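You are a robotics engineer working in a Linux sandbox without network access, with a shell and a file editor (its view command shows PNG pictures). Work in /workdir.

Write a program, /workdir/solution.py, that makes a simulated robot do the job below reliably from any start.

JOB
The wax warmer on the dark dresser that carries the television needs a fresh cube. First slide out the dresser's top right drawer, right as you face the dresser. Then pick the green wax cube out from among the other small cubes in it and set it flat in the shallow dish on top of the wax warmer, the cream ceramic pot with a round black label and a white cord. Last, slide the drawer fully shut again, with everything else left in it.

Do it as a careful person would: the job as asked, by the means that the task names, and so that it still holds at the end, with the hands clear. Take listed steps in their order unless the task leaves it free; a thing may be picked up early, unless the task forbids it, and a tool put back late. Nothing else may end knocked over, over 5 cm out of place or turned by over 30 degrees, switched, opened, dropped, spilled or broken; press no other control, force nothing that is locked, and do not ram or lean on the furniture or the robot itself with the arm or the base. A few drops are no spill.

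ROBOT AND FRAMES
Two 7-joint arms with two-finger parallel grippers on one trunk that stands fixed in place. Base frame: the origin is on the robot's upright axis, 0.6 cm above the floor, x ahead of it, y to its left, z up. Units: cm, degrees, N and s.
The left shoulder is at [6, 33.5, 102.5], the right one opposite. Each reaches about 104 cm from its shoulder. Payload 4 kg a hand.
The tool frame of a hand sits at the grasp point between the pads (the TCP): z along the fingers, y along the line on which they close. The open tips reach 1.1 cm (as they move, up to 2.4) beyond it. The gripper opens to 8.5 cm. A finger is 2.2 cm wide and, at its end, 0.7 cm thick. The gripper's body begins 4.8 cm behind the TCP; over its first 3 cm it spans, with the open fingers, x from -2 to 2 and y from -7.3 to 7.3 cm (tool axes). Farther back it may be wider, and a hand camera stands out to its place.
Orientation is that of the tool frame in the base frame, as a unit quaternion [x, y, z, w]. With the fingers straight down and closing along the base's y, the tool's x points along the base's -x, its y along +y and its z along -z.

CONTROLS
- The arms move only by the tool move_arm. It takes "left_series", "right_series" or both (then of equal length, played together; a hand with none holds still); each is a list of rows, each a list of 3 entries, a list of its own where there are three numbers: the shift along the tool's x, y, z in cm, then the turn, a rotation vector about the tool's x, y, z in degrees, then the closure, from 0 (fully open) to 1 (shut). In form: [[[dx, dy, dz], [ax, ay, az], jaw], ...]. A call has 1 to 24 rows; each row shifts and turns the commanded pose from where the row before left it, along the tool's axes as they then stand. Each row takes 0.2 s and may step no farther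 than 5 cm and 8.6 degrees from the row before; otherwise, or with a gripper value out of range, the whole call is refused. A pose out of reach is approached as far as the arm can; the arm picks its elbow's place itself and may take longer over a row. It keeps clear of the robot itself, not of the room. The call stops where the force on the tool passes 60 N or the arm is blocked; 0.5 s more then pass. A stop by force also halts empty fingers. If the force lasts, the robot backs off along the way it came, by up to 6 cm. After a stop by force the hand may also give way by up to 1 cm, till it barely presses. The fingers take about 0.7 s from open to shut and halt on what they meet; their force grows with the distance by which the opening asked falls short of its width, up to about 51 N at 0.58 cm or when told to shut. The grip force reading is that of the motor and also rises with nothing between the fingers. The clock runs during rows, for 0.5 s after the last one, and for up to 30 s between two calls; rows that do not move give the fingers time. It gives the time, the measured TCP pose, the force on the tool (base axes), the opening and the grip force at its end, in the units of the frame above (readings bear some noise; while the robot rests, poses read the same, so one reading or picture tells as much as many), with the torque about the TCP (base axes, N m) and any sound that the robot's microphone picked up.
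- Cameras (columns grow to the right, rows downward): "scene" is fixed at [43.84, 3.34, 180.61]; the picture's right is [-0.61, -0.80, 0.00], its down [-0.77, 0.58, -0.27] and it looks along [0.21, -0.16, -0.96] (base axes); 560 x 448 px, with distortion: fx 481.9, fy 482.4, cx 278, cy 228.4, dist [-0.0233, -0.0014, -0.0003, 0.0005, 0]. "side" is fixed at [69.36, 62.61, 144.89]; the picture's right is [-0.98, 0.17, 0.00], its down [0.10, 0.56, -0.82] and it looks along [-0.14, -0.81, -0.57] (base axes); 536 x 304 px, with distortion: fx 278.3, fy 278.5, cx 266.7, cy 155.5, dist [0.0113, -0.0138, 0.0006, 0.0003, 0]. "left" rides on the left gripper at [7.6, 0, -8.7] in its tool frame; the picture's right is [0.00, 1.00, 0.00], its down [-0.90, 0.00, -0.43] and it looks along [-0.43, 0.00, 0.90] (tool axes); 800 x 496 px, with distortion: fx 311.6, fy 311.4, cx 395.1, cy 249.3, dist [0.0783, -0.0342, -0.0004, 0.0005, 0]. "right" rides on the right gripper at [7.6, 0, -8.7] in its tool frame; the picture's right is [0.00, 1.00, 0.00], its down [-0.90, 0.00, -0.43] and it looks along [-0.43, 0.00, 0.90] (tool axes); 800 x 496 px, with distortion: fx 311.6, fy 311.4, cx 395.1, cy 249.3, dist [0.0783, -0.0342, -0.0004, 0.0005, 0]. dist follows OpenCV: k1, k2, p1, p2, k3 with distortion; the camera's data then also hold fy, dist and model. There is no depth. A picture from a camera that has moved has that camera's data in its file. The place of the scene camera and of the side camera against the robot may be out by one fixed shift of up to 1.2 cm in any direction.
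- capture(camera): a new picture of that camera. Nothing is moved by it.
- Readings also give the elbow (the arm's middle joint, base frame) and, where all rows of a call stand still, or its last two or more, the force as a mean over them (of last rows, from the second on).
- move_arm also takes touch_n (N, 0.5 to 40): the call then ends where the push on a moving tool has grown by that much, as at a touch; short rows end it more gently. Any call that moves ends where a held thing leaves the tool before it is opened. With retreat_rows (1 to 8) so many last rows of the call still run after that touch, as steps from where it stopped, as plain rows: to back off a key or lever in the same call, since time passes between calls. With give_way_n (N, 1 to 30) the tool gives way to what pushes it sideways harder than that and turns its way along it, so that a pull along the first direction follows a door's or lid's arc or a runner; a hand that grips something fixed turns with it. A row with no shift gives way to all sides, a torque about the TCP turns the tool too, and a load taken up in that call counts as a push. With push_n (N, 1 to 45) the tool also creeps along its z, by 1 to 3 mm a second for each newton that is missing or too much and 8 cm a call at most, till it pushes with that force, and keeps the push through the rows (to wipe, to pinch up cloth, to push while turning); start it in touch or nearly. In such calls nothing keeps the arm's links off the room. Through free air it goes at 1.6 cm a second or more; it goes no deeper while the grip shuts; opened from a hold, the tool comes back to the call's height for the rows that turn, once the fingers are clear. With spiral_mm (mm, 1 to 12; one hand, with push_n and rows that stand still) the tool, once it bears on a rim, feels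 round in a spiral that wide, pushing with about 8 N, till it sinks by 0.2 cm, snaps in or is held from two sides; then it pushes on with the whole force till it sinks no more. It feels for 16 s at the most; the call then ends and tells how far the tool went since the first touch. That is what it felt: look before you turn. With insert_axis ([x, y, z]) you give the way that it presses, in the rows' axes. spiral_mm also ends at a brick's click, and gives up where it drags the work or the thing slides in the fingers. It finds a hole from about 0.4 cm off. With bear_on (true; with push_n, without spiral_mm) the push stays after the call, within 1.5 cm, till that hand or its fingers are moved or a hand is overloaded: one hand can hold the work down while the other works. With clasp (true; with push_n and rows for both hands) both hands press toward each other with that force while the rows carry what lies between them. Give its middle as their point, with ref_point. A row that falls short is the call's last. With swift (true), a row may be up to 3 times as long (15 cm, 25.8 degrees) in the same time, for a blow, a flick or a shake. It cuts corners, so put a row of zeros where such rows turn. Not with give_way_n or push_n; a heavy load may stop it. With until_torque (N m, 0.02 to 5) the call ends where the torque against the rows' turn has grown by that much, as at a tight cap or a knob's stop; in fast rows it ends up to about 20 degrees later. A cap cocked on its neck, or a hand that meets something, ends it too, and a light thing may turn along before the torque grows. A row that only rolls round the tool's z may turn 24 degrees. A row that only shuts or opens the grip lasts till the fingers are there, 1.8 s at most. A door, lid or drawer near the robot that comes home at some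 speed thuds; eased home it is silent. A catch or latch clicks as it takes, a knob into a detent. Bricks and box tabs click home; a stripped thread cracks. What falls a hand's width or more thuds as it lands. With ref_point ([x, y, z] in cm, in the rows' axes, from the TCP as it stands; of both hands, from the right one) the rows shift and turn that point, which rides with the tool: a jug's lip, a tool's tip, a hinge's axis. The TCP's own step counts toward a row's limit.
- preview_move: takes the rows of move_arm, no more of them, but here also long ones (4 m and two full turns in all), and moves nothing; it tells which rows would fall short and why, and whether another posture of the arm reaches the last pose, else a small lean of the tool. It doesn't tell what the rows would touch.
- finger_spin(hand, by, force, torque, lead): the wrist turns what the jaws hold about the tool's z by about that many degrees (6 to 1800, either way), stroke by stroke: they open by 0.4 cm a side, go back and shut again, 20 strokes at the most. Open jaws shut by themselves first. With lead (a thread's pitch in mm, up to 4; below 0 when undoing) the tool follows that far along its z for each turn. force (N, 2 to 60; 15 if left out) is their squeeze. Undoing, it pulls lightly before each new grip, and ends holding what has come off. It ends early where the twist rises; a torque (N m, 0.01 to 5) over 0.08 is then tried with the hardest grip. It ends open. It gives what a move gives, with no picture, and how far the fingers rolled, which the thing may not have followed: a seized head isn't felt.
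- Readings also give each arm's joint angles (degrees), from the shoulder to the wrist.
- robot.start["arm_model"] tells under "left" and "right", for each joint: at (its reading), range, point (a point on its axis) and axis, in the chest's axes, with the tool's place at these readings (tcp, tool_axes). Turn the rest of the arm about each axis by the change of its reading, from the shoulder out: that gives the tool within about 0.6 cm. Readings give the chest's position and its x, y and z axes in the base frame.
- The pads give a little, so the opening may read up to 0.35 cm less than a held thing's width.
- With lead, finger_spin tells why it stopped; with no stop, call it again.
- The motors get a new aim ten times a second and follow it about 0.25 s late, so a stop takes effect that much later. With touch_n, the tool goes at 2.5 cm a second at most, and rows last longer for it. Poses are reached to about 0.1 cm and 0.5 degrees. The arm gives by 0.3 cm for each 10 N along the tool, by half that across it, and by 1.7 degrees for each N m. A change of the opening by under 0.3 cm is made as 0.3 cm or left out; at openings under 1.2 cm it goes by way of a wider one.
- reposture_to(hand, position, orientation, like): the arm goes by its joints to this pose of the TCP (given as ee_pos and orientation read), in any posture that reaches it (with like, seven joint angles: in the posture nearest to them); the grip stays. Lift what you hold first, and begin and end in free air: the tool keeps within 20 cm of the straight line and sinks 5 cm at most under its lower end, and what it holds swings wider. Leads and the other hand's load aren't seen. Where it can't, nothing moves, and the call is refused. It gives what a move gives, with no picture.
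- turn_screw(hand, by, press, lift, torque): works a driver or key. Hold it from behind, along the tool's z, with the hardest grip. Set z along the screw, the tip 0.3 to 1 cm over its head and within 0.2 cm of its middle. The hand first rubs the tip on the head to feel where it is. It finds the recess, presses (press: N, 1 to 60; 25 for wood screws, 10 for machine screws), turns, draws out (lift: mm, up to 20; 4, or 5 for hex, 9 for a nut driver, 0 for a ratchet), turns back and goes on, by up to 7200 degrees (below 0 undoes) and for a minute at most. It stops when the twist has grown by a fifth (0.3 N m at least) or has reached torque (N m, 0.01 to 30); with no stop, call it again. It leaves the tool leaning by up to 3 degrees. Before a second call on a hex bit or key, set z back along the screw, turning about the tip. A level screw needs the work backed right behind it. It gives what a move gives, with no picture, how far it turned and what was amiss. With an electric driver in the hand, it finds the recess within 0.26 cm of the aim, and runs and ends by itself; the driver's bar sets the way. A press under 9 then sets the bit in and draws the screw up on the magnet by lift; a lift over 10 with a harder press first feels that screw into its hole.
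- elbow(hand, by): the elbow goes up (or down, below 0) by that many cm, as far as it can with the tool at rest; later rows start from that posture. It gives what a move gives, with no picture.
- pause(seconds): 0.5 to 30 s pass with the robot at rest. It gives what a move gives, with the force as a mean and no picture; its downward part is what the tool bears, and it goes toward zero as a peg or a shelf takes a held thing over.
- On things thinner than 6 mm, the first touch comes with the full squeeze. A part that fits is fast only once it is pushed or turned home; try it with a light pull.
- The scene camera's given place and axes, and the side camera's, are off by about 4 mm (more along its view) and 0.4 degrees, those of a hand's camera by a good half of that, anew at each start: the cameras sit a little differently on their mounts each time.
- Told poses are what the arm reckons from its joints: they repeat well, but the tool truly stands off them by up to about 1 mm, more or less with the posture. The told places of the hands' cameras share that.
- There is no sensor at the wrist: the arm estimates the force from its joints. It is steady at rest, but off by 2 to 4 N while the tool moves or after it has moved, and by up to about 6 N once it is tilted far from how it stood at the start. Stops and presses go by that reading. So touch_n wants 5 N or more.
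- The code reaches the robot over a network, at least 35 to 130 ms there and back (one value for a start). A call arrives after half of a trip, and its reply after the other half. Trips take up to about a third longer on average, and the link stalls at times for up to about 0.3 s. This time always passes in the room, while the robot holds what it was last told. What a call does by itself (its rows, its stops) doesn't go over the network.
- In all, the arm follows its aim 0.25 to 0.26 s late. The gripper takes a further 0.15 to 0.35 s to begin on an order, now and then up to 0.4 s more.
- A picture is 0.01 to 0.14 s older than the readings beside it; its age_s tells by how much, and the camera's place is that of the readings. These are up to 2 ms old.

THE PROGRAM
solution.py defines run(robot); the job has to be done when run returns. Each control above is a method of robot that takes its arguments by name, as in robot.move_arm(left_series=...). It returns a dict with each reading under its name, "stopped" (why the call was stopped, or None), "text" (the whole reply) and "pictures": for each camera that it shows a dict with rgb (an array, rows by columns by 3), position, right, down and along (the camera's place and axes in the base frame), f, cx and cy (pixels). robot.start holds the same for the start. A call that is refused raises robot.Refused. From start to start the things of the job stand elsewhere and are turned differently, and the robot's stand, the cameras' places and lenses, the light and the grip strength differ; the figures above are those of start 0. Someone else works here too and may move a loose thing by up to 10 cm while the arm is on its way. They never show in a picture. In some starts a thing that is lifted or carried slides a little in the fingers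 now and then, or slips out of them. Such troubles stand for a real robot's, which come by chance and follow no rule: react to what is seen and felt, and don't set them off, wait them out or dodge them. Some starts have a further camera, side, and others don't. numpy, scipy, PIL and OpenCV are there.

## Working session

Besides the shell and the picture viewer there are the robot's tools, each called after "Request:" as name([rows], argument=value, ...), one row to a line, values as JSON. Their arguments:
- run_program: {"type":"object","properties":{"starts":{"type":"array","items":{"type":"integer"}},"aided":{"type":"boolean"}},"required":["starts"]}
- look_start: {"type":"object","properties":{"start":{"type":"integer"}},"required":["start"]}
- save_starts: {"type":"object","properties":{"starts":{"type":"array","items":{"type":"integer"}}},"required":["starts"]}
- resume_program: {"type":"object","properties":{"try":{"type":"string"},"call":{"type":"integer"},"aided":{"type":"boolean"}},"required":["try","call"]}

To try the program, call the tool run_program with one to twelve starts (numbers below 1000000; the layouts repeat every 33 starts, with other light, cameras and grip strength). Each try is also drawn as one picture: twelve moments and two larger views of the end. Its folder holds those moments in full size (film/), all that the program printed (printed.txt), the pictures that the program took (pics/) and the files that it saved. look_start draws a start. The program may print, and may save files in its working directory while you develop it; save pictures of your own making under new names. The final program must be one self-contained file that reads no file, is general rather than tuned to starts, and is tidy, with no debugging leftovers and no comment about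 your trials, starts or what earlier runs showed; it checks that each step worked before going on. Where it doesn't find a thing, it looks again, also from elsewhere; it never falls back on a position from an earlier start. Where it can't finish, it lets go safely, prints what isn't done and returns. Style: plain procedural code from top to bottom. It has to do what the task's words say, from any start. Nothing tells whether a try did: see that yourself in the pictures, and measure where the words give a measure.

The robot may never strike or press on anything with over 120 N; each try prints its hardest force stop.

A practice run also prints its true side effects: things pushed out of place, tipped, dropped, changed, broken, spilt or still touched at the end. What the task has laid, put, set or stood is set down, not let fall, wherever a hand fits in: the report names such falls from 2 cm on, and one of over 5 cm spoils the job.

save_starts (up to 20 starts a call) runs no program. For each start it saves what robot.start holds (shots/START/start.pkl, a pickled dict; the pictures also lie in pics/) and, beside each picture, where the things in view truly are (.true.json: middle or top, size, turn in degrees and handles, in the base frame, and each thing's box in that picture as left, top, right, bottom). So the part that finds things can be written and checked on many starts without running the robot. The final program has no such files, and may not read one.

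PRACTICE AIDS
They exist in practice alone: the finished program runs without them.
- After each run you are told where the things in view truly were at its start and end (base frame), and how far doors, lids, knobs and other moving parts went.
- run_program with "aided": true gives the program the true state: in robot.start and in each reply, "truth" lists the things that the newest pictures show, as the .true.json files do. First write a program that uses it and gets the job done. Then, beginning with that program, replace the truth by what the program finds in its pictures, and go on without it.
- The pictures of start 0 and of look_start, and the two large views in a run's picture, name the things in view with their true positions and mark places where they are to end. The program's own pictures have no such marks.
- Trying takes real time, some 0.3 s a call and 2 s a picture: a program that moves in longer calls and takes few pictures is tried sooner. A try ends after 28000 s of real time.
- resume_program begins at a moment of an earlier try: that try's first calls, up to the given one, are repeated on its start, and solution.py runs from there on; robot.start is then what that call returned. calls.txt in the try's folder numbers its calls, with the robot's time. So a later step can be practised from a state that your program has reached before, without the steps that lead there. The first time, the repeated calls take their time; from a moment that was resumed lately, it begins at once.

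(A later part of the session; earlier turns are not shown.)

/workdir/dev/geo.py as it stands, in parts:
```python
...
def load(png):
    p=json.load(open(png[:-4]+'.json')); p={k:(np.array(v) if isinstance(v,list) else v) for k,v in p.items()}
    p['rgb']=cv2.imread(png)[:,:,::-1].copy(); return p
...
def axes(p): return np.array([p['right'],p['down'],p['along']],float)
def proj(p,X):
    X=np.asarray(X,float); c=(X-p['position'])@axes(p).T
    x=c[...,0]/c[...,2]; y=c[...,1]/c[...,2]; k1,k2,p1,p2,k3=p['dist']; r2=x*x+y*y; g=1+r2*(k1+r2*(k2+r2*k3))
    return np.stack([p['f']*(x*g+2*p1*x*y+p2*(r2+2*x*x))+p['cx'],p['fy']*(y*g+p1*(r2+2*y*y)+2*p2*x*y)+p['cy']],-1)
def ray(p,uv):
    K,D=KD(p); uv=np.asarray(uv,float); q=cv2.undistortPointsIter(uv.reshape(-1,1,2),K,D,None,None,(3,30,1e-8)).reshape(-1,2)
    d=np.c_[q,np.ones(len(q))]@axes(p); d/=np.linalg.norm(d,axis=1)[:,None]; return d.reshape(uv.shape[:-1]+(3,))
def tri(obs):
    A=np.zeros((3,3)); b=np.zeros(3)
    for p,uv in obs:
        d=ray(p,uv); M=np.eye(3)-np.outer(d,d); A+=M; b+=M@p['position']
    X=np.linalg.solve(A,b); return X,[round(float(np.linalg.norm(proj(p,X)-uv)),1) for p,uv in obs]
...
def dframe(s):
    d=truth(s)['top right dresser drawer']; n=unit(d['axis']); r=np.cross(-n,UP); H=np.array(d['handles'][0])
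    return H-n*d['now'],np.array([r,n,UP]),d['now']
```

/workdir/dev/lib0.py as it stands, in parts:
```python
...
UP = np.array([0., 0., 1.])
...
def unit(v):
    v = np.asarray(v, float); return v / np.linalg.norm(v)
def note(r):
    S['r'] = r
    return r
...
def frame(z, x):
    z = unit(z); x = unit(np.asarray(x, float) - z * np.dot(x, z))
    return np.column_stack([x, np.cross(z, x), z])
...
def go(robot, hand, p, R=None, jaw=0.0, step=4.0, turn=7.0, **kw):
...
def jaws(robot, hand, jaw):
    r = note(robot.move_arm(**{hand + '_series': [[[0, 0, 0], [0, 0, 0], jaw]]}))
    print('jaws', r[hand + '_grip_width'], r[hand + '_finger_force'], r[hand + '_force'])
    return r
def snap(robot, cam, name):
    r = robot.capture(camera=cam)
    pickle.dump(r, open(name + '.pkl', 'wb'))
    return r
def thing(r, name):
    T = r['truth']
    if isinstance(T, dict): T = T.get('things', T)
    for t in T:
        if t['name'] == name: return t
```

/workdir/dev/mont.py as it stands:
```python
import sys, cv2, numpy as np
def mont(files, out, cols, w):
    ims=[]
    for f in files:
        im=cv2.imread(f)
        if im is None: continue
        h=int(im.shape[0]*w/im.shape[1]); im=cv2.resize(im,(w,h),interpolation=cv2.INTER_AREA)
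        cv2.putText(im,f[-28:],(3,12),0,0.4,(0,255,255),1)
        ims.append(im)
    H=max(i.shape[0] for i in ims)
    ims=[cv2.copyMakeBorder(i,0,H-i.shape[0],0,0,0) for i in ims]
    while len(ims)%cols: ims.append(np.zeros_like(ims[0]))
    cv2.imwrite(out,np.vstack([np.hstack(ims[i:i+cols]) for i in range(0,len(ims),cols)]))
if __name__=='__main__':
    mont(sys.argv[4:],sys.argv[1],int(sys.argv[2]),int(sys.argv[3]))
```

View /workdir/dev/m1.png

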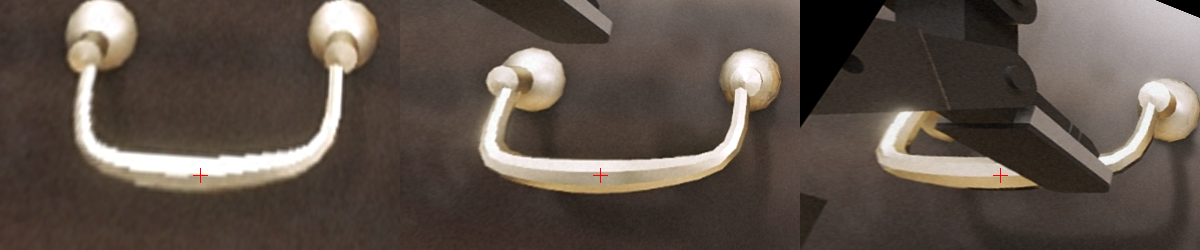

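```bash
cd /workdir; cat dev/lib0.py > solution.py; cat >> solution.py <<'E'
def run(robot):
    note(robot.start)
    d = thing(robot.start, 'top right dresser drawer')
    H = np.array(d['handles'][0]); n = unit(d['axis']); r_ = np.cross(-n, UP)
    H0 = H - n * d['now']
    pit = np.radians(30)
    z = -n * np.cos(pit) - UP * np.sin(pit)
    R = frame(z, r_)
    r = go(robot, 'left', H + n * 22 + UP * 30, frame(z - UP, r_ + n))
    r = go(robot, 'left', H - z * 10, R, jaw=0.6); print(r['left_elbow'])
    r = go(robot, 'left', H - z * 0.4, R, jaw=0.6, step=1.0); print(r['left_elbow'])
    snap(robot, 'left', 'a')
    jaws(robot, 'left', 1.0)
    snap(robot, 'left', 'b')
    for k in (8, 14, 20, 25, 28):
        r = go(robot, 'left', H0 + n * k - z * 0.4, R, jaw=1.0, step=1.0); print(r['left_elbow'], thing(r, 'top right dresser drawer'))
    Rr = frame(-UP, r_)
    go(robot, 'right', H0 + r_ * 22 + n * 16 + UP * 45, Rr)
    snap(robot, 'right', 'c')
    r = go(robot, 'right', H0 + r_ * 20 + n * 14 + UP * 18, Rr); print(r['right_elbow'])
    c = snap(robot, 'right', 'd')
    print(c['truth'])
    snap(robot, 'scene', 'e')
    snap(robot, 'side', 'f')
    r = go(robot, 'right', H0 + r_ * 5 + n * 14 + UP * 18, Rr); print(r['right_elbow'])
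    c = snap(robot, 'right', 'g')
E
```

```text
(no output)
```

Request:
run_program(starts=[0], aided=true)

```text
start 0: the program ran to its end; ended at 26 s after 19 calls; force stops 0; side effects: dresser right3 is still touched; picture: runs/005_start0/film.png
truly, at the start (base frame, cm): top right dresser drawer middle [89.6, -13.7, 65.4], slid to 3.83 (shut 0.0, open 28.9); wax cube middle [69.4, -23.4, 59.8], turned -100.0 degrees; wax warmer dish top [65.1, -32.4, 100.5], turned -128.0 degrees; wax warmer middle [63.6, -34.3, 95.4], turned -128.0 degrees; wax warmer switch middle [67.0, -26.7, 92.4], turned to -12.0 degrees (shut -12.0, open 12.0); television power button middle [77.8, -33.5, 99.5], slid to -0.0 (shut 0.0, open 0.2)
truly, at the end (base frame, cm): top right dresser drawer middle [73.9, 4.8, 65.4], slid to 28.07 (shut 0.0, open 28.9); wax cube middle [53.7, -4.9, 59.8], turned -100.0 degrees; wax warmer dish top [65.1, -32.4, 100.5], turned -128.0 degrees; cased model car middle [71.6, 2.4, 61.2], turned -140.0 degrees; cased model car middle [81.5, 10.9, 61.2], turned -140.0 degrees; wax cube middle [61.2, -3.8, 59.8], turned -140.0 degrees; wax cube middle [64.1, -7.3, 59.8], turned -122.0 degrees; wax cube middle [60.7, -10.2, 59.8], turned -113.0 degrees; rolled belt middle [78.1, -11.4, 60.8], turned -50.0 degrees; paperback middle [90.3, -1.0, 67.8], turned -140.0 degrees; cased model car middle [91.4, 19.3, 61.2], turned -140.0 degrees; wax warmer switch middle [67.0, -26.7, 92.4], turned to -12.0 degrees (shut -12.0, open 12.0); glasses case middle [65.9, -21.7, 60.8], turned -50.0 degrees; wax warmer middle [63.6, -34.3, 95.4], turned -128.0 degrees; wallet middle [102.5, 9.4, 59.8], turned -50.0 degrees; jar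 candle middle [75.4, -40.6, 93.8], turned -140.0 degrees
truly, parts that move: top right dresser drawer slides from 0 (shut) to 289 (open) mm: 38.3 at the start, 38.3 to 280.7 on the way, 280.7 at the end; wax warmer switch turns from -12 (shut) to 12 (open) degrees: -12 at the start, -12 to -12 on the way, -12 at the end; television power button slides from 0 (shut) to 2 (open) mm: -0 at the start, -0 to -0 on the way, -0 at the end; middle right dresser drawer slides from 0 (shut) to 289 (open) mm: 0 at the start, 0 to 0 on the way, 0 at the end
9, 0.4, 0.4] w 8.52 J [1.8, 60.6, -58.5, 73.3, 51.1, 72.9, 160.0] None []
[42.41, -32.69, 123.6]
[{'name': 'top right dresser drawer', 'centre': [73.9, 4.8, 65.4], 'handles': [[63.1, 17.4, 66.0]], 'moves': 'slides', 'axis': [-0.65, 0.76, 0.0], 'now': 28.07, 'shut_open': [0.0, 28.9]}, {'name': 'wax cube', 'centre': [53.7, -4.9, 59.8], 'size': [2.6, 2.6, 1.8], 'yaw': -100.0, 'tilt': 0, 'foot_top_z': [58.9, 60.7]}, {'name': 'wax warmer dish', 'top': [65.1, -32.4, 100.5], 'size': [9.6, 9.6], 'yaw': -128.0}, {'name': 'cased model car', 'centre': [71.6, 2.4, 61.2], 'size': [9.8, 4.8, 4.5], 'yaw': -140.0, 'tilt': 0, 'foot_top_z': [58.9, 63.4]}, {'name': 'cased model car', 'centre': [81.5, 10.8, 61.2], 'size': [9.8, 4.8, 4.5], 'yaw': -140.0, 'tilt': 0, 'foot_top_z': [58.9, 63.4]}, {'name': 'wax cube', 'centre': [61.2, -3.8, 59.8], 'size': [2.6, 2.6, 1.8], 'yaw': -140.0, 'tilt': 0, 'foot_top_z': [58.9, 60.7]}, {'name': 'wax warmer switch', 'centre': [67.0, -26.7, 92.4], 'handles': [[67.3, -26.2, 93.0]], 'moves': 'turns', 'axis': [0.79, -0.61, 0.0], 'pivot': [66.8, -26.9, 92.4], 'now': -12.0, 'shut_open': [-12.0, 12.0]}, {'name': 'wax cube', 'centre': [60.7, -10.2, 59.8], 'size': [2.6, 2.6, 1.8], 'yaw': -113.0, 'tilt': 0, 'foot_top_z':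 [58.9, 60.7]}, {'name': 'wax cube', 'centre': [64.1, -7.3, 59.8], 'size': [2.6, 2.6, 1.8], 'yaw': -122.0, 'tilt': 0, 'foot_top_z': [58.9, 60.7]}, {'name': 'cased model car', 'centre': [91.4, 19.3, 61.2], 'size': [9.8, 4.8, 4.5], 'yaw': -140.0, 'tilt': 0, 'foot_top_z': [58.9, 63.4]}, {'name': 'glasses case', 'centre': [65.9, -21.8, 60.8], 'size': [15.4, 6.2, 3.8], 'yaw': -50.0, 'tilt': 0, 'foot_top_z': [58.9, 62.7]}, {'name': 'wax warmer', 'centre': [63.6, -34.3, 95.4], 'size': [16.3, 11.4, 13.9], 'yaw': -128.0, 'tilt': 0, 'foot_top_z': [88.4, 102.3]}, {'name': 'rolled belt', 'centre': [78.1, -11.4, 60.8], 'size': [12.5, 8.6, 4.0], 'yaw': -50.0, 'tilt': 1, 'foot_top_z': [58.8, 62.9]}, {'name': 'paperback', 'centre': [90.3, -1.0, 67.8], 'size': [2.2, 11.2, 17.8], 'yaw': -140.0, 'tilt': 0, 'foot_top_z': [58.9, 76.7]}, {'name': 'jar candle', 'centre': [75.4, -40.6, 93.8], 'size': [10.3, 10.3, 10.8], 'yaw': -140.0, 'tilt': 0, 'foot_top_z': [88.4, 99.3]}, {'name': 'wallet', 'centre': [102.5, 9.4, 59.8], 'size': [10.3, 9.5, 1.7], 'yaw': -50.0, 'tilt': 0, 'foot_top_z': [58.9, 60.6]}]
right at [67.08  2.37 84.  ] err [-1.31 -1.01  0.  ] 0.3 F [-0.2, 0.4, -0.1] w 8.52 J [20.2, 81.5, -93.7, 24.8, 89.5, 99.1, 175.3] None []
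[45.41, -19.8, 109.3]
```

```bash
cd /workdir; cut -c1-260 runs/005_start0/printed.txt; ls runs/005_start0/pics/*.png | tail -7;  python3 dev/mont.py dev/m1.png 2 800 $(ls runs/005_start0/pics/*.png | tail -6 | grep -v side | head -4)
```

```text
left at [64.46 15.7  95.98] err [-0.04  0.08 -0.02] 0.2 F [0.6, 0.0, -0.8] w 8.52 J [-15.8, 36.1, -36.4, 88.2, 3.7, 37.2, 167.5] None []
left at [73.25  5.5  71.03] err [0.08 0.02 0.03] 0.2 F [0.7, -2.7, -0.1] w 3.4 J [-21.5, 88.0, -53.7, 88.2, 17.4, -14.4, 150.5] None []
[44.8, 49.22, 104.5]
left at [78.55 -0.93 66.17] err [-0.02 -0.09 -0.03] 0.4 F [0.9, -1.9, -1.7] w 3.4 J [-10.9, 95.7, -55.6, 68.7, 19.6, -7.5, 148.2] None []
[46.99, 41.7, 98.81]
jaws 1.2 50.8 [1.6, -1.7, -0.9]
left at [76.01  2.09 66.14] err [ 0.15 -0.24 -0.06] 0.6 F [6.4, -5.8, -0.3] w 1.24 J [-15.9, 95.1, -54.6, 77.0, 21.5, -12.2, 148.4] None []
[46.09, 45.3, 99.3] {'name': 'top right dresser drawer', 'centre': [87.1, -10.7, 65.4], 'handles': [[76.3, 1.9, 66.0]], 'moves': 'slides', 'axis': [-0.65, 0.76, 0.0], 'now': 7.74, 'shut_open': [0.0, 28.9]}
left at [71.98  6.81 66.15] err [ 0.02 -0.08 -0.05] 0.2 F [5.8, -8.3, -1.0] w 1.24 J [-23.8, 94.4, -53.5, 87.1, 25.3, -15.2, 148.9] None []
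[44.11, 50.7, 99.69] {'name': 'top right dresser drawer', 'centre': [83.1, -6.0, 65.4], 'handles': [[72.3, 6.6, 66.0]], 'moves': 'slides', 'axis': [-0.65, 0.76, 0.0], 'now': 13.92, 'shut_open': [0.0, 28.9]}
left at [67.97 11.51 66.15] err [-0.09  0.06 -0.05] 0.5 F [3.8, -6.7, 0.1] w 1.24 J [-31.4, 93.6, -51.7, 95.7, 28.8, -17.0, 149.3] None []
[41.5, 55.5, 100.38] {'name': 'top right dresser drawer', 'centre': [79.1, -1.3, 65.4], 'handles': [[68.3, 11.3, 66.0]], 'moves': 'slides', 'axis': [-0.65, 0.76, 0.0], 'now': 20.09, 'shut_open': [0.0, 28.9]}
left at [64.84 15.16 66.13] err [ 0.02 -0.09 -0.07] 0.4 F [4.7, -7.6, -0.3] w 1.24 J [-37.8, 93.6, -50.4, 101.6, 32.5, -18.1, 149.9] None []
[38.71, 59.38, 100.32] {'name': 'top right dresser drawer', 'centre': [75.9, 2.4, 65.4], 'handles': [[65.2, 15.0, 66.0]], 'moves': 'slides', 'axis': [-0.65, 0.76, 0.0], 'now': 24.92, 'shut_open': [0.0, 28.9]}
left at [62.84 17.53 66.16] err [-0.03 -0.   -0.04] 0.3 F [5.4, -5.9, -3.3] w 1.24 J [-42.1, 93.8, -49.4, 105.2, 35.1, -19.2, 150.4] None []
[36.69, 61.71, 100.1] {'name': 'top right dresser drawer', 'centre': [73.9, 4.7, 65.4], 'handles': [[63.1, 17.4, 66.0]], 'moves': 'slides', 'axis': [-0.65, 0.76, 0.0], 'now': 28.03, 'shut_open': [0.0, 28.9]}
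right at [ 54.21  -6.24 111.11] err [ 0.04 -0.09  0.11] 0.2 F [-1.1, 1.1, -1.1] w 8.52 J [8.8, 45.4, -64.8, 44.1, 42.5, 107.2, 170.5] None []
right at [56.9  -6.24 83.83] err [-0.09  0.13 -0.17] 0.0 F [-0.9, 0.4, 0.4] w 8.52 J [1.8, 60.6, -58.5, 73.3, 51.1, 72.9, 160.0] None []
[42.41, -32.69, 123.6]
[{'name': 'top right dresser drawer', 'centre': [73.9, 4.8, 65.4], 'handles': [[63.1, 17.4, 66.0]], 'moves': 'slides', 'axis': [-0.65, 0.76, 0.0], 'now': 28.07, 'shut_open': [0.0, 28.9]}, {'name': 'wax cube', 'centre': [53.7, -4.9, 59.8], 'size': [2.6, 2.6, 1.
right at [67.08  2.37 84.  ] err [-1.31 -1.01  0.  ] 0.3 F [-0.2, 0.4, -0.1] w 8.52 J [20.2, 81.5, -93.7, 24.8, 89.5, 99.1, 175.3] None []
[45.41, -19.8, 109.3]
runs/005_start0/pics/005_left.png
runs/005_start0/pics/007_left.png
runs/005_start0/pics/016_right.png
runs/005_start0/pics/018_right.png
runs/005_start0/pics/019_scene.png
runs/005_start0/pics/020_side.png
runs/005_start0/pics/022_right.png
```

View /workdir/dev/m1.png

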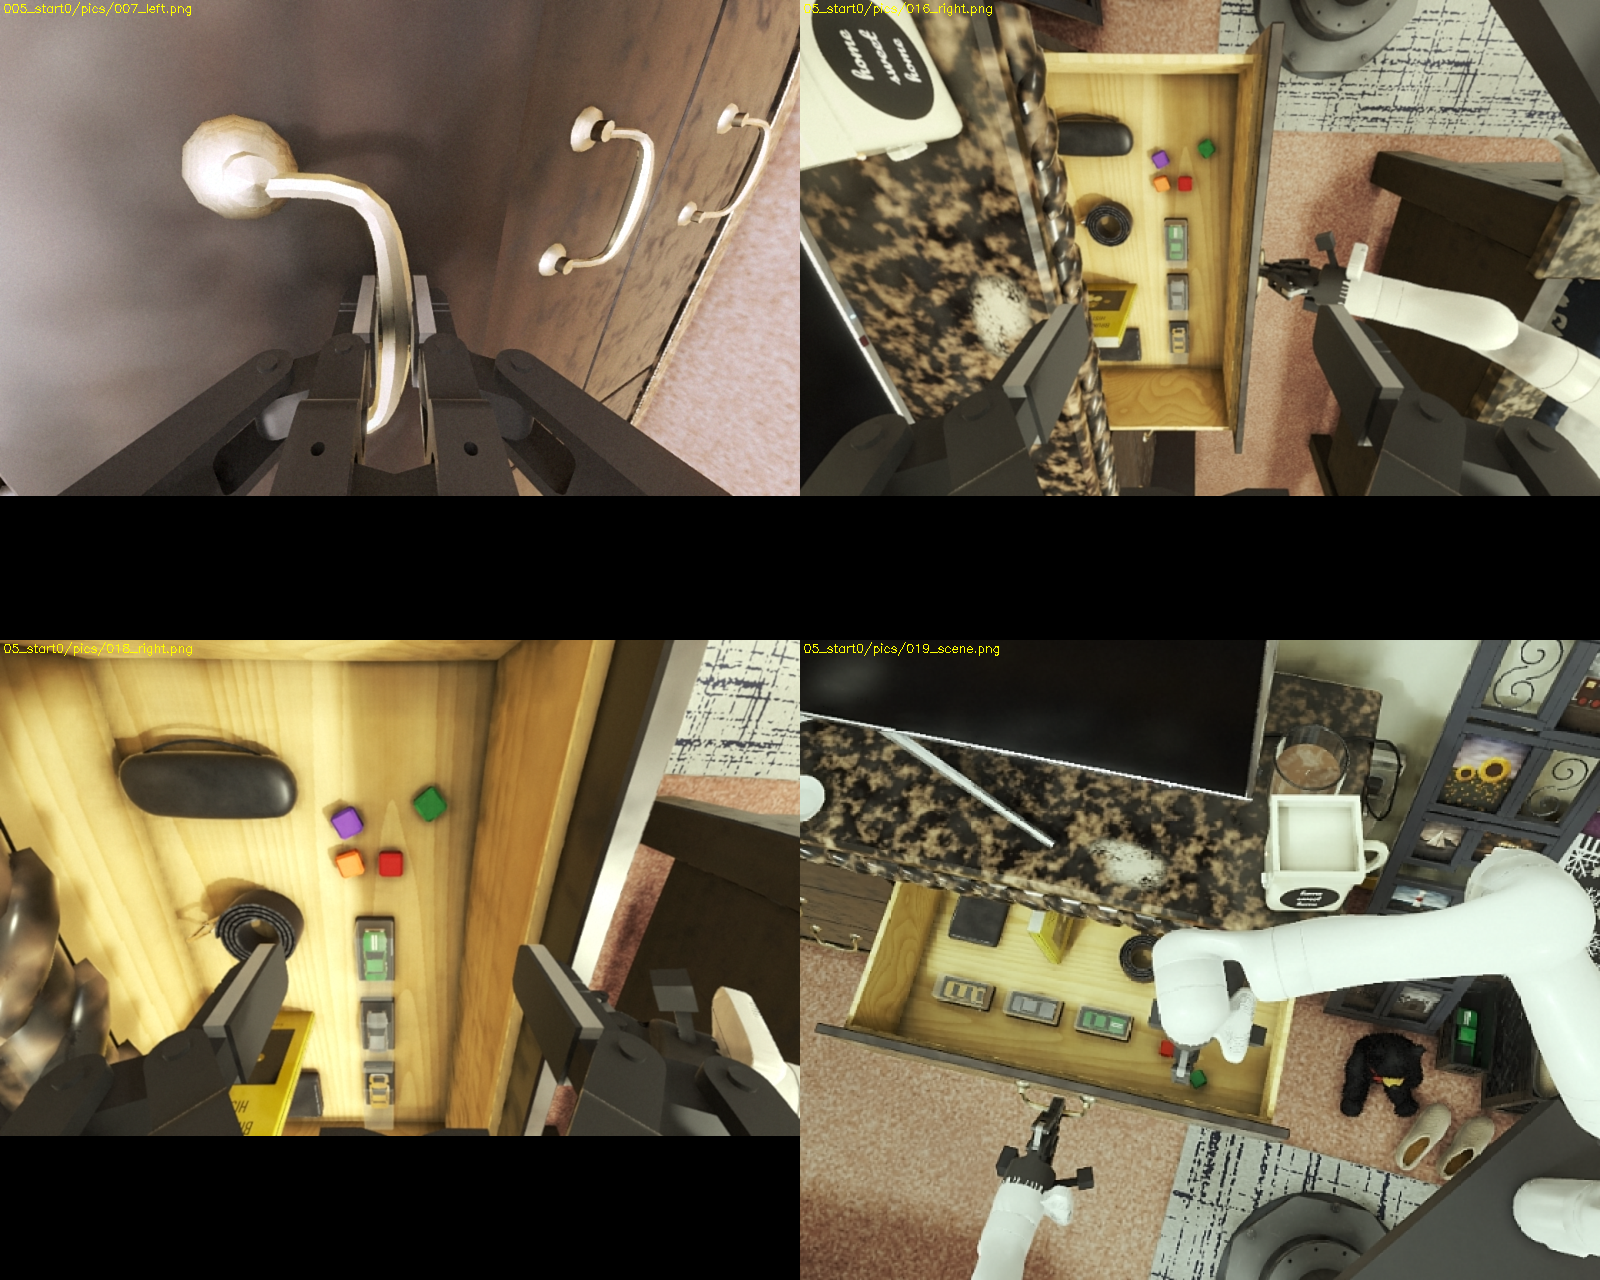

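```bash
cd /workdir; cat dev/lib0.py > solution.py; cat >> solution.py <<'E'
def run(robot):
    note(robot.start)
    H0 = np.array([81.29, -4.01, 66.0]); n = unit([-0.65, 0.76, 0]); r_ = np.cross(-n, UP)
    P = lambda a, b, c: H0 + a * r_ + b * n + c * UP
    r = go(robot, 'right', P(20, 16, 30), frame(-UP, r_)); print(r['right_elbow'])
    snap(robot, 'right', 'a')
    r = go(robot, 'right', P(24, 36, 14), frame(-UP - 0.1 * r_, r_)); print(r['right_elbow'])
    r = go(robot, 'right', P(8, 38, 14), frame(-UP - 0.4 * r_, r_)); print(r['right_elbow'])
    snap(robot, 'right', 'b')
    r = go(robot, 'right', P(24, 36, 44), frame(-UP - 0.3 * r_, r_)); print(r['right_elbow'])
    snap(robot, 'right', 'c')
    r = go(robot, 'right', P(34, 4, 50), frame(-UP - 0.4 * r_ - 0.4 * n, r_ + n)); print(r['right_elbow'])
    snap(robot, 'right', 'd')
    r = go(robot, 'right', P(33, -8, 46), frame(-UP - 0.3 * r_ - 0.2 * n, r_ + n)); print(r['right_elbow'])
    snap(robot, 'right', 'e')
    r = go(robot, 'right', P(44, 12, 44), frame(-UP - 0.6 * r_ - 0.9 * n, r_ + n)); print(r['right_elbow'])
    snap(robot, 'right', 'f')
    r = go(robot, 'right', P(44, 20, 50), frame(-UP * 0.3 - 0.1 * r_ - 0.9 * n, r_ + n)); print(r['right_elbow'])
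    snap(robot, 'right', 'g')
    r = robot.preview_move(right_series=[[[0, 0, 30], [0, 0, 0], 0], [[0, 0, 30], [0, 0, 0], 0], [[0, 0, 0], [0, 0, 170], 0]])
    print({k: v for k, v in r.items() if k != 'truth'})
    r = robot.preview_move(right_series=[[[0, 0, 3], [0, 0, 0], 0]])
    print({k: v for k, v in r.items() if k != 'truth'})
    r = robot.elbow(hand='right', by=20); print(r['text'])
E
```

```text
(no output)
```

Request:
resume_program(try="runs/005_start0", call=15, aided=true)

```text
start 0: the program ran to its end; ended at 44 s after 18 calls; force stops 0; side effects: dresser right3 is still touched; picture: runs/006_start0/film.png
truly, at the start (base frame, cm): top right dresser drawer middle [89.6, -13.7, 65.4], slid to 3.83 (shut 0.0, open 28.9); wax cube middle [69.4, -23.4, 59.8], turned -100.0 degrees; wax warmer dish top [65.1, -32.4, 100.5], turned -128.0 degrees; wax warmer middle [63.6, -34.3, 95.4], turned -128.0 degrees; wax warmer switch middle [67.0, -26.7, 92.4], turned to -12.0 degrees (shut -12.0, open 12.0); television power button middle [77.8, -33.5, 99.5], slid to -0.0 (shut 0.0, open 0.2)
truly, at the end (base frame, cm): top right dresser drawer middle [73.9, 4.8, 65.4], slid to 28.1 (shut 0.0, open 28.9); wax cube middle [53.7, -4.9, 59.8], turned -100.0 degrees; wax warmer dish top [65.1, -32.4, 100.5], turned -128.0 degrees; cased model car middle [71.6, 2.4, 61.2], turned -140.0 degrees; cased model car middle [81.5, 10.9, 61.2], turned -140.0 degrees; wax cube middle [61.2, -3.8, 59.8], turned -140.0 degrees; wax cube middle [64.1, -7.2, 59.8], turned -122.0 degrees; wax cube middle [60.6, -10.2, 59.8], turned -113.0 degrees; cased model car middle [91.4, 19.3, 61.2], turned -140.0 degrees; rolled belt middle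 [78.1, -11.4, 60.8], turned -50.0 degrees; paperback middle [90.3, -1.0, 67.8], turned -140.0 degrees; glasses case middle [65.9, -21.7, 60.8], turned -50.0 degrees; wax warmer middle [63.6, -34.3, 95.4], turned -128.0 degrees; wax warmer switch middle [67.0, -26.7, 92.4], turned to -12.0 degrees (shut -12.0, open 12.0); wallet middle [102.4, 9.4, 59.8], turned -50.0 degrees
truly, parts that move: top right dresser drawer slides from 0 (shut) to 289 (open) mm: 38.3 at the start, 38.3 to 281 on the way, 281 at the end; wax warmer switch turns from -12 (shut) to 12 (open) degrees: -12 at the start, -12 to -12 on the way, -12 at the end; television power button slides from 0 (shut) to 2 (open) mm: -0 at the start, -0 to -0 on the way, -0 at the end; middle right dresser drawer slides from 0 (shut) to 289 (open) mm: 0 at the start, 0 to 0 on the way, 0 at the end
right at [55.68 -4.86 96.08] err [-0.01 -0.01  0.08] 0.1 F [0.0, -0.6, -2.0] w 8.52 J [4.0, 52.7, -63.1, 64.1, 45.4, 86.6, 163.1] None []
[39.09, -31.61, 128.42]
right at [39.56  7.74 80.05] err [-0.09 -0.01  0.05] 0.3 F [-0.6, -0.6, 0.0] w 8.52 J [20.5, 56.2, -55.1, 93.2, 57.3, 56.1, 125.8] None []
[38.79, -21.61, 126.28]
right at [50.39 19.62 79.97] err [-0.12 -0.05 -0.03] 0.4 F [0.0, -0.1, 2.0] w 8.52 J [28.3, 62.2, -48.8, 76.1, 67.9, 48.1, 125.9] None []
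[38.89, -16.1, 122.5]
right at [ 39.75   7.9  110.07] err [0.1  0.15 0.07] 0.3 F [-0.6, 0.2, 1.0] w 8.52 J [13.6, 32.7, -70.6, 75.4, 41.5, 79.5, 140.2] None []
[27.79, -28.7, 138.21]
right at [ 52.77 -23.13 116.05] err [-0.08 -0.06  0.05] 0.4 F [-3.4, 0.2, 1.7] w 8.52 J [-43.0, 11.9, -74.9, 88.6, 30.2, 64.8, 138.8] None []
[11.19, -39.2, 143.8]
right at [ 61.33 -31.45 112.06] err [-0.08  0.09  0.06] 0.5 F [-1.3, -0.4, 0.6] w 8.52 J [-36.2, 31.9, -67.9, 71.7, 36.3, 76.0, 148.5] None []
[23.01, -46.59, 138.5]
right at [ 40.08 -23.6  109.92] err [ 0.03 -0.11 -0.08] 0.3 F [-0.5, 0.4, 1.5] w 8.52 J [-91.8, 13.8, -147.0, 125.3, 60.4, 63.5, 98.0] None []
[4.01, -42.62, 143.4]
right at [ 34.79 -17.42 116.04] err [-0.06 -0.01  0.04] 0.5 F [-4.0, 0.0, -1.0] w 8.52 J [-78.1, -16.4, -146.1, 109.1, 55.3, 92.9, 122.6] None []
[1.8, -21.41, 142.69]
{'stopped': None, 'text': 'every row is in reach', 'every row is in reach': '', 'pictures': {}}
{'stopped': None, 'text': 'every row is in reach', 'every row is in reach': '', 'pictures': {}}
time_s: 44.4
left_ee_pos: [62.77, 17.59, 66.16]
left_orientation: [-0.301, 0.811, -0.469, 0.175]
left_force: [3.7, -5.3, -2.7]
left_moment: [-0.16, 0.35, -0.24]
left_grip_width: 1.24
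left_finger_force: 50.6
left_joint angles: [-42.0, 93.5, -49.1, 105.5, 34.9, -19.6, 150.3]
left_elbow: [36.68, 61.72, 100.39]
right_ee_pos: [34.88, -17.4, 116.06]
right_orientation: [-0.179, 0.791, -0.483, 0.331]
right_force: [-3.4, -0.9, -1.3]
right_moment: [-0.14, -0.45, 0.53]
right_grip_width: 8.52
right_finger_force: 0.0
right_joint angles: [-97.4, -14.2, -170.1, 109.7, 58.3, 98.6, 118.5]
right_elbow: [5.58, -22.42, 143.21]
right hand out of reach, approached as far as the arm can: row 1
chest position: [0.02, -0.02, 102.48]
chest axes: [[1.0, 0.0, -0.0002], [0.0, 1.0, 0.0001], [0.0002, -0.0001, 1.0]]
```

```bash
cd /workdir; ls runs/006_start0/pics/*.png;  python3 dev/mont.py dev/m1.png 2 800 $(ls runs/006_start0/pics/*_right.png | tail -6)
```

```text
runs/006_start0/pics/019_right.png
runs/006_start0/pics/021_right.png
runs/006_start0/pics/025_right.png
runs/006_start0/pics/028_right.png
runs/006_start0/pics/030_right.png
runs/006_start0/pics/032_right.png
runs/006_start0/pics/035_right.png
runs/006_start0/pics/037_right.png
```

View /workdir/dev/m1.png

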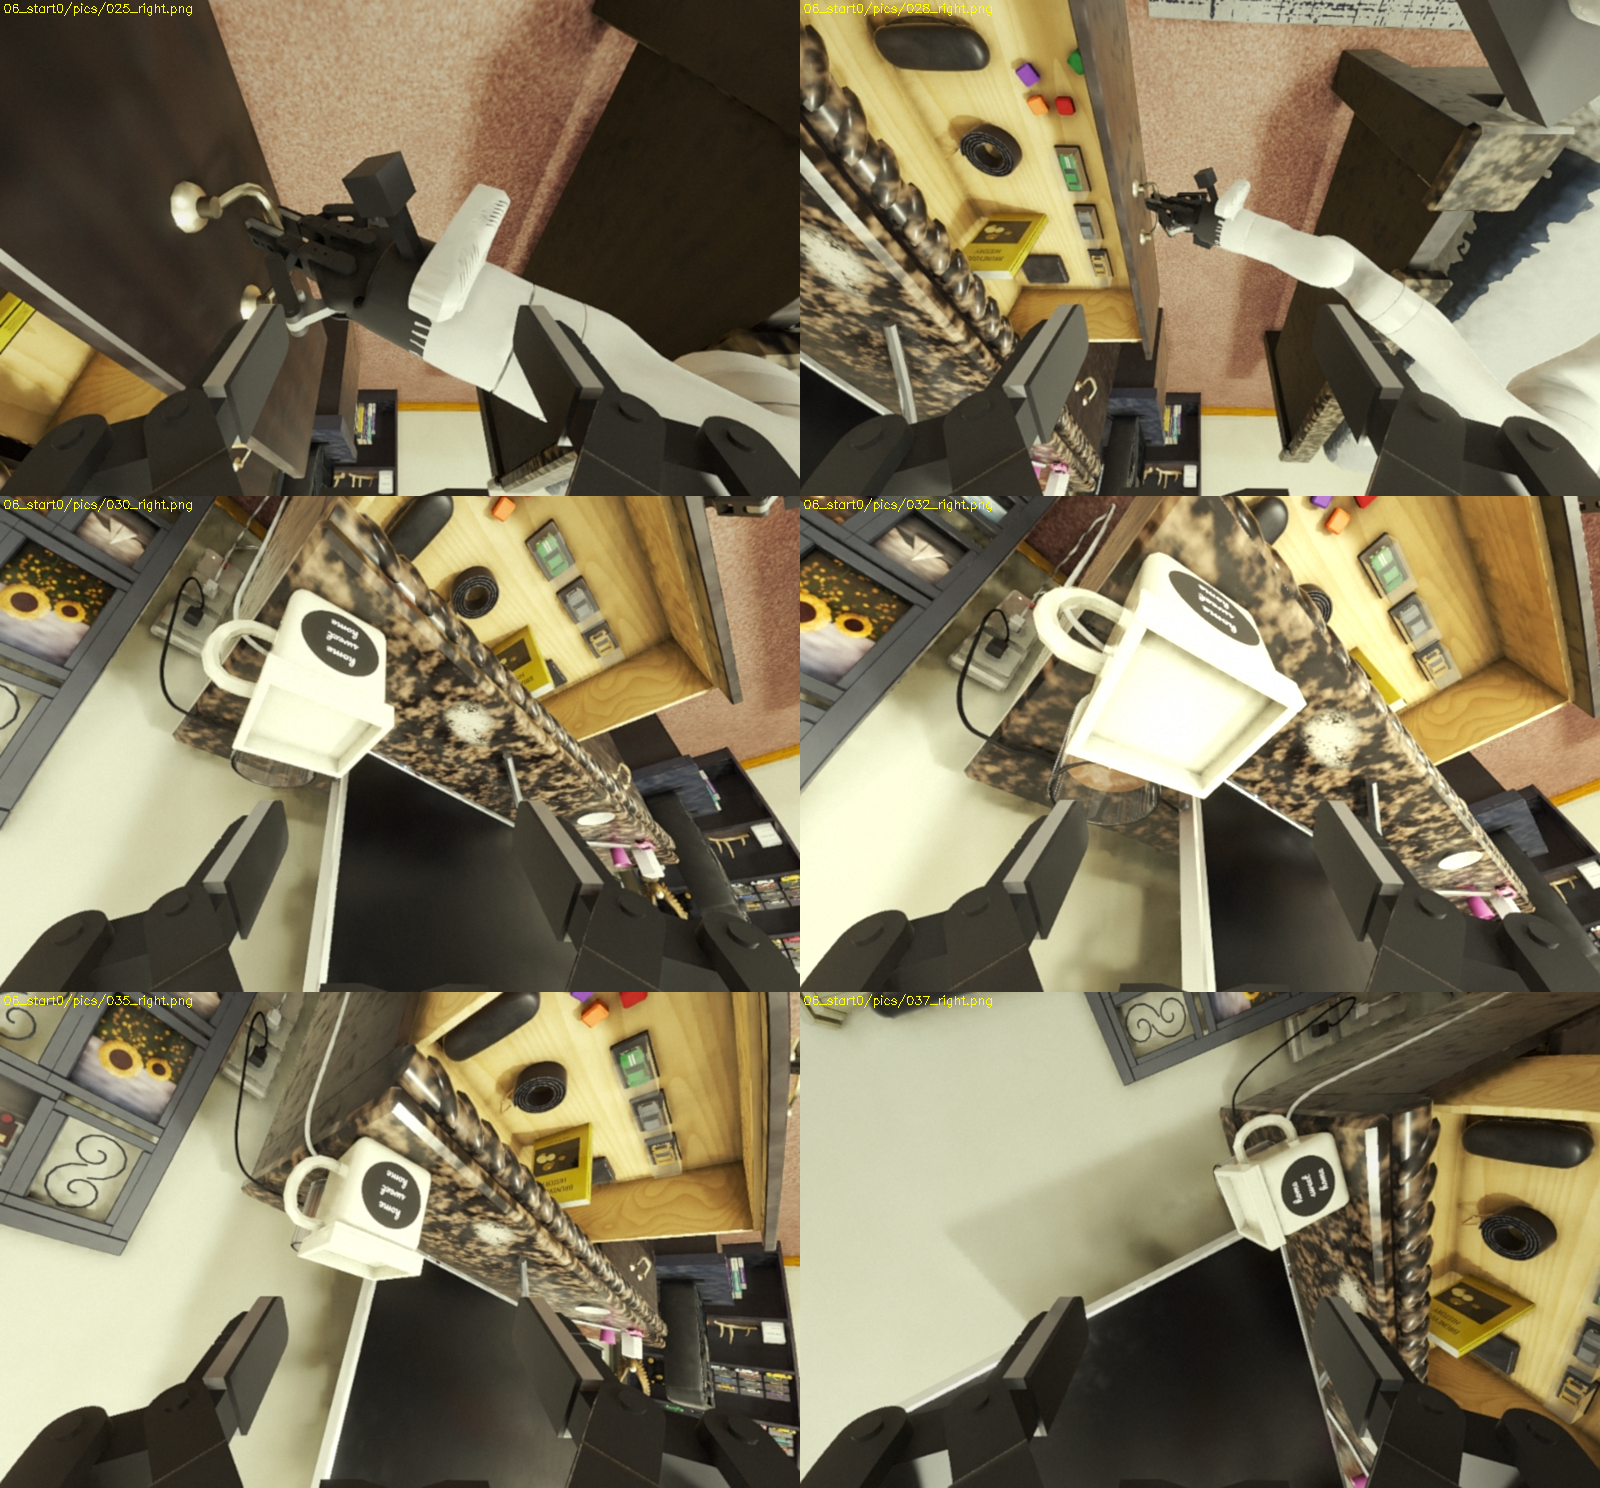

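```bash
cd /workdir/dev; cat > t2.py <<'E'
from geo import *
from scipy.spatial.transform import Rotation as Rot
P={k:load(f'/workdir/runs/006_start0/pics/{k}_right.png') for k in ['021','025','028','030','032','035','037']}
P.update({k:load(f'/workdir/runs/005_start0/pics/{k}_right.png') for k in ['016','018']})
P['sc']=load('/workdir/runs/005_start0/pics/019_scene.png')
P['l0']=load('/workdir/shots/0/pics/000_left.png');P['r0']=load('/workdir/shots/0/pics/000_right.png');P['side']=load('/workdir/shots/0/pics/000_side.png')
H0,F,now=dframe(0)
O={'025':(0,0),'028':(800,0),'030':(0,496),'032':(800,496),'035':(0,992),'037':(800,992),'016':(800,0),'018':(0,640),'sc':(800,640),'l0':(0,0),'r0':(0,0),'side':(0,0)}
def c(k,x,y):
    ox,oy=O[k]; s=560/800 if k=='sc' else 1
    return (P[k],np.array([x-ox,y-oy])*s)
for name,o in dict(
 rimBL=[c('030',339,778),c('032',1204,798),c('035',372,1280),c('037',1228,1236)][:3],
 rimBR=[c('030',232,748),c('032',1066,752),c('035',298,1246)],
 rimFL=[c('030',394,719),c('032',1305,704),c('035',423,1274),c('037',1273,1250)],
 label=[c('030',339,642),c('032',1206,608),c('035',391,1195),c('037',1309,1186),c('r0',353,357)],
 tvBR=[c('035',372,1280),c('sc',1250,799)],
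 frontTopL=[c('016',1240,453),c('028',1148,358),c('030',736,703),c('035',772,1250),c('sc',817,1027)],
 frontTopR=[c('016',1277,24),c('sc',1289,1133)],
 sideTopL=[c('016',1229,429),c('028',1140,340),c('030',712,685),c('035',752,1231),c('032',1567,701)],
 floorFR=[c('016',1240,74),c('018',498,660)],
 floorFL=[c('016',1219,371),c('018',446,1126),c('030',659,657),c('032',1493,675)],
 topBackR=[c('030',174,735),c('032',966,771),c('035',243,1187),c('sc',1380,682)],
 screenTL=[c('035',122,1255),c('037',1127,1085),c('side',246,51)],
 postFoot=[c('016',1377,154),c('028',1341,50),c('r0',621,57)],
 postTop1=[c('028',1470,125),c('016',1545,154)],
 postTop2=[c('028',1429,208),c('l0',643,68)],
 boardTop=[c('016',1536,277),c('028',1423,278),c('l0',694,147)],
 ).items():
    X,e=tri(o); print(name,F@(X-H0),e)
for nm,o in dict(ropeedge=[c('037',1433,1105),c('035',428,1050)],bevel=[c('037',1372,1131),c('035',398,1106),c('030',329,544)]).items():
    X,e=tri(o); print(nm,F@(X-H0),e)
# gripper outline in tool xz plane
R=Rot.from_quat([-0.301, 0.811, -0.469, 0.175]).as_matrix(); p=np.array([62.77, 17.59, 66.16])
for nm,o in dict(cam1=[c('025',399,152),c('028',1209,168),c('016',1329,232)],cam2=[c('025',343,177),c('028',1195,174),c('016',1315,236)],mod=[c('025',481,185),c('028',1241,180)],mod2=[c('025',409,293),c('028',1218,208)]).items():
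    X,e=tri(o); print(nm,R.T@(X-p),e)
for k,x,y in [('sc',1000,1160),('sc',1003,1172),('sc',1010,1150),('sc',1093,1172),('sc',1073,1205),('016',1320,302),('016',1335,304)]:
    pp,uv=c(k,x,y); d=ray(pp,uv); t=((p-pp['position'])@R[:,1])/(d@R[:,1]); print(k,R.T@(pp['position']+t*d-p))
a=cv2.imread('/workdir/runs/005_start0/pics/016_right.png')[215:325,440:600]
b=cv2.imread('/workdir/runs/005_start0/pics/019_scene.png')[305:415,100:260]
cv2.imwrite('m1.png',cv2.resize(np.hstack([a,b]),None,fx=4,fy=4,interpolation=cv2.INTER_CUBIC))
E
python3 t2.py
```

```text
rimBL [ 23.85 -15.2   36.41] [0.8, 1.8, 0.6]
rimBR [ 34.33 -19.58  34.79] [3.9, 3.2, 1.3]
rimFL [25.97 -3.96 35.89] [3.5, 5.0, 2.9, 2.1]
label [31.59 -5.92 27.99] [1.9, 5.4, 2.2, 3.6, 3.8]
tvBR [ 21.98 -15.56  35.61] [9.1, 7.7]
frontTopL [-36.47  24.66  12.23] [1.8, 1.9, 1.4, 4.8, 3.9]
frontTopR [35.92 24.11 14.91] [2.8, 1.2]
sideTopL [-33.21  22.81   9.25] [1.4, 1.3, 1.7, 1.2, 1.9]
floorFR [33.39 23.27 -7.57] [0.7, 1.3]
floorFL [-36.86  21.26  -7.06] [7.2, 12.3, 11.3, 7.6]
topBackR [ 37.13 -48.16  19.9 ] [1.3, 2.5, 2.0, 1.2]
screenTL [ 50.76 -22.86  44.1 ] [32.1, 11.9, 11.4]
postFoot [ 12.7   78.06 -59.55] [2.2, 4.0, 1.1]
postTop1 [20.3  66.79  8.95] [29.5, 29.2]
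postTop2 [ 0.37 77.01  2.6 ] [3.4, 4.1]
boardTop [ 0.89 66.77 17.89] [58.5, 15.4, 56.1]
ropeedge [38.92  3.84 19.77] [3.3, 3.3]
bevel [36.05 -2.69 20.37] [1.3, 1.6, 0.8]
cam1 [  9.51   1.23 -10.64] [3.2, 1.2, 1.2]
cam2 [ 9.22 -1.33 -9.11] [3.1, 1.4, 0.5]
mod [  6.61   5.04 -14.56] [1.2, 0.4]
mod2 [  6.68  -4.37 -14.76] [6.8, 2.0]
sc [-5.9  0.  -9.8]
sc [ -4.73   0.   -11.58]
sc [-5.06  0.   -7.82]
sc [ 8.44 -0.   -8.36]
sc [  7.08   0.   -14.18]
016 [ -3.81   0.   -11.58]
016 [ -3.37  -0.   -14.  ]
```

View /workdir/dev/m1.png

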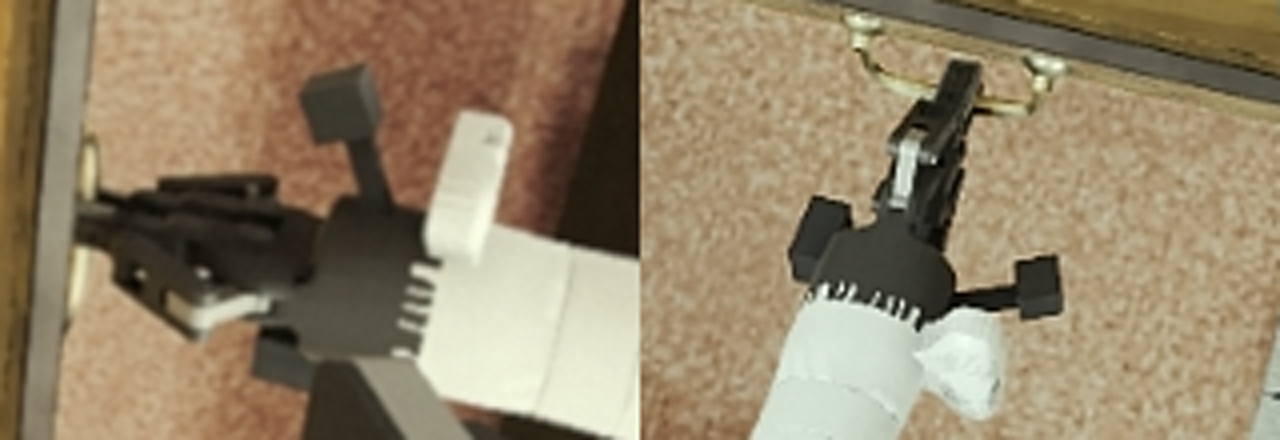

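```bash
cd /workdir/dev; cat > t3.py <<'E'
from geo import *
def world(s,p):
    H0,F,now=dframe(s); p=dict(p); p['position']=F@(p['position']-H0)
    for k in ('right','down','along'): p[k]=F@p[k]
    return p
L={s:world(s,load(f'/workdir/shots/{s}/pics/000_left.png')) for s in (0,1,3,8,15)}
P={k:world(0,load(f'/workdir/runs/006_start0/pics/{k}_right.png')) for k in ['021','025','028','030','032','035','037']}
P.update({k:world(0,load(f'/workdir/runs/005_start0/pics/{k}_right.png')) for k in ['016','018']})
k=800/640
print(tri([(L[1],np.array([537,79])*k),(L[3],np.array([1828-1280,72])*k),(L[8],np.array([1821-1280,866-792])*k),(L[0],np.array([643,68.]))]))
print(tri([(L[1],np.array([570,125])*k),(L[3],np.array([1857-1280,127])*k),(L[8],np.array([1851-1280,912-792])*k),(L[0],np.array([692,147.]))]))
print(tri([(P['028'],np.array([629,208.])),(L[0],np.array([643,68.])),(L[1],np.array([537,79])*k)]))
def line(im,p,a,b,col=(0,255,255)):
    X=np.linspace(a,b,200); ok=(X-p['position'])@p['along']>3
    c=(X-p['position'])@axes(p).T; ok&=np.hypot(c[:,0],c[:,1])<1.6*c[:,2]
    for u in proj(p,X[ok]): cv2.circle(im,(int(round(u[0])),int(round(u[1]))),0,col,-1)
out=[]
for kk in ['016','018','032','037']:
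    p=P[kk]; im=p['rgb'].copy()
    line(im,p,[-40,0,17],[38,0,17]); line(im,p,[-40,-2,22.4],[38,-2,22.4],(255,0,0))
    for r in (32.5,-32.5):
        line(im,p,[r,0,9.3],[r,23.1,9.3]); line(im,p,[r,0,-7.1],[r,23.1,-7.1],(255,0,255))
    line(im,p,[-36,23.1,12.3],[36,23.1,12.3]); line(im,p,[-33,23.1,-7.1],[33,23.1,-7.1],(255,0,255))
    line(im,p,[23,-19,33],[23,-19,110],(0,255,0));line(im,p,[23,-19,33],[-60,-19,33],(0,255,0))
    out.append(im)
cv2.imwrite('m1.png',np.vstack([np.hstack(out[:2]),np.hstack(out[2:])])[:,:,::-1])
E
python3 t3.py
```

```text
(array([ 6.86, 68.26, 19.25]), [21.1, 16.7, 27.3, 10.6])
(array([-4.07, 68.88, 18.99]), [20.2, 8.6, 17.4, 7.9])
(array([-0.34, 78.  ,  1.68]), [2.8, 7.0, 5.1])
```

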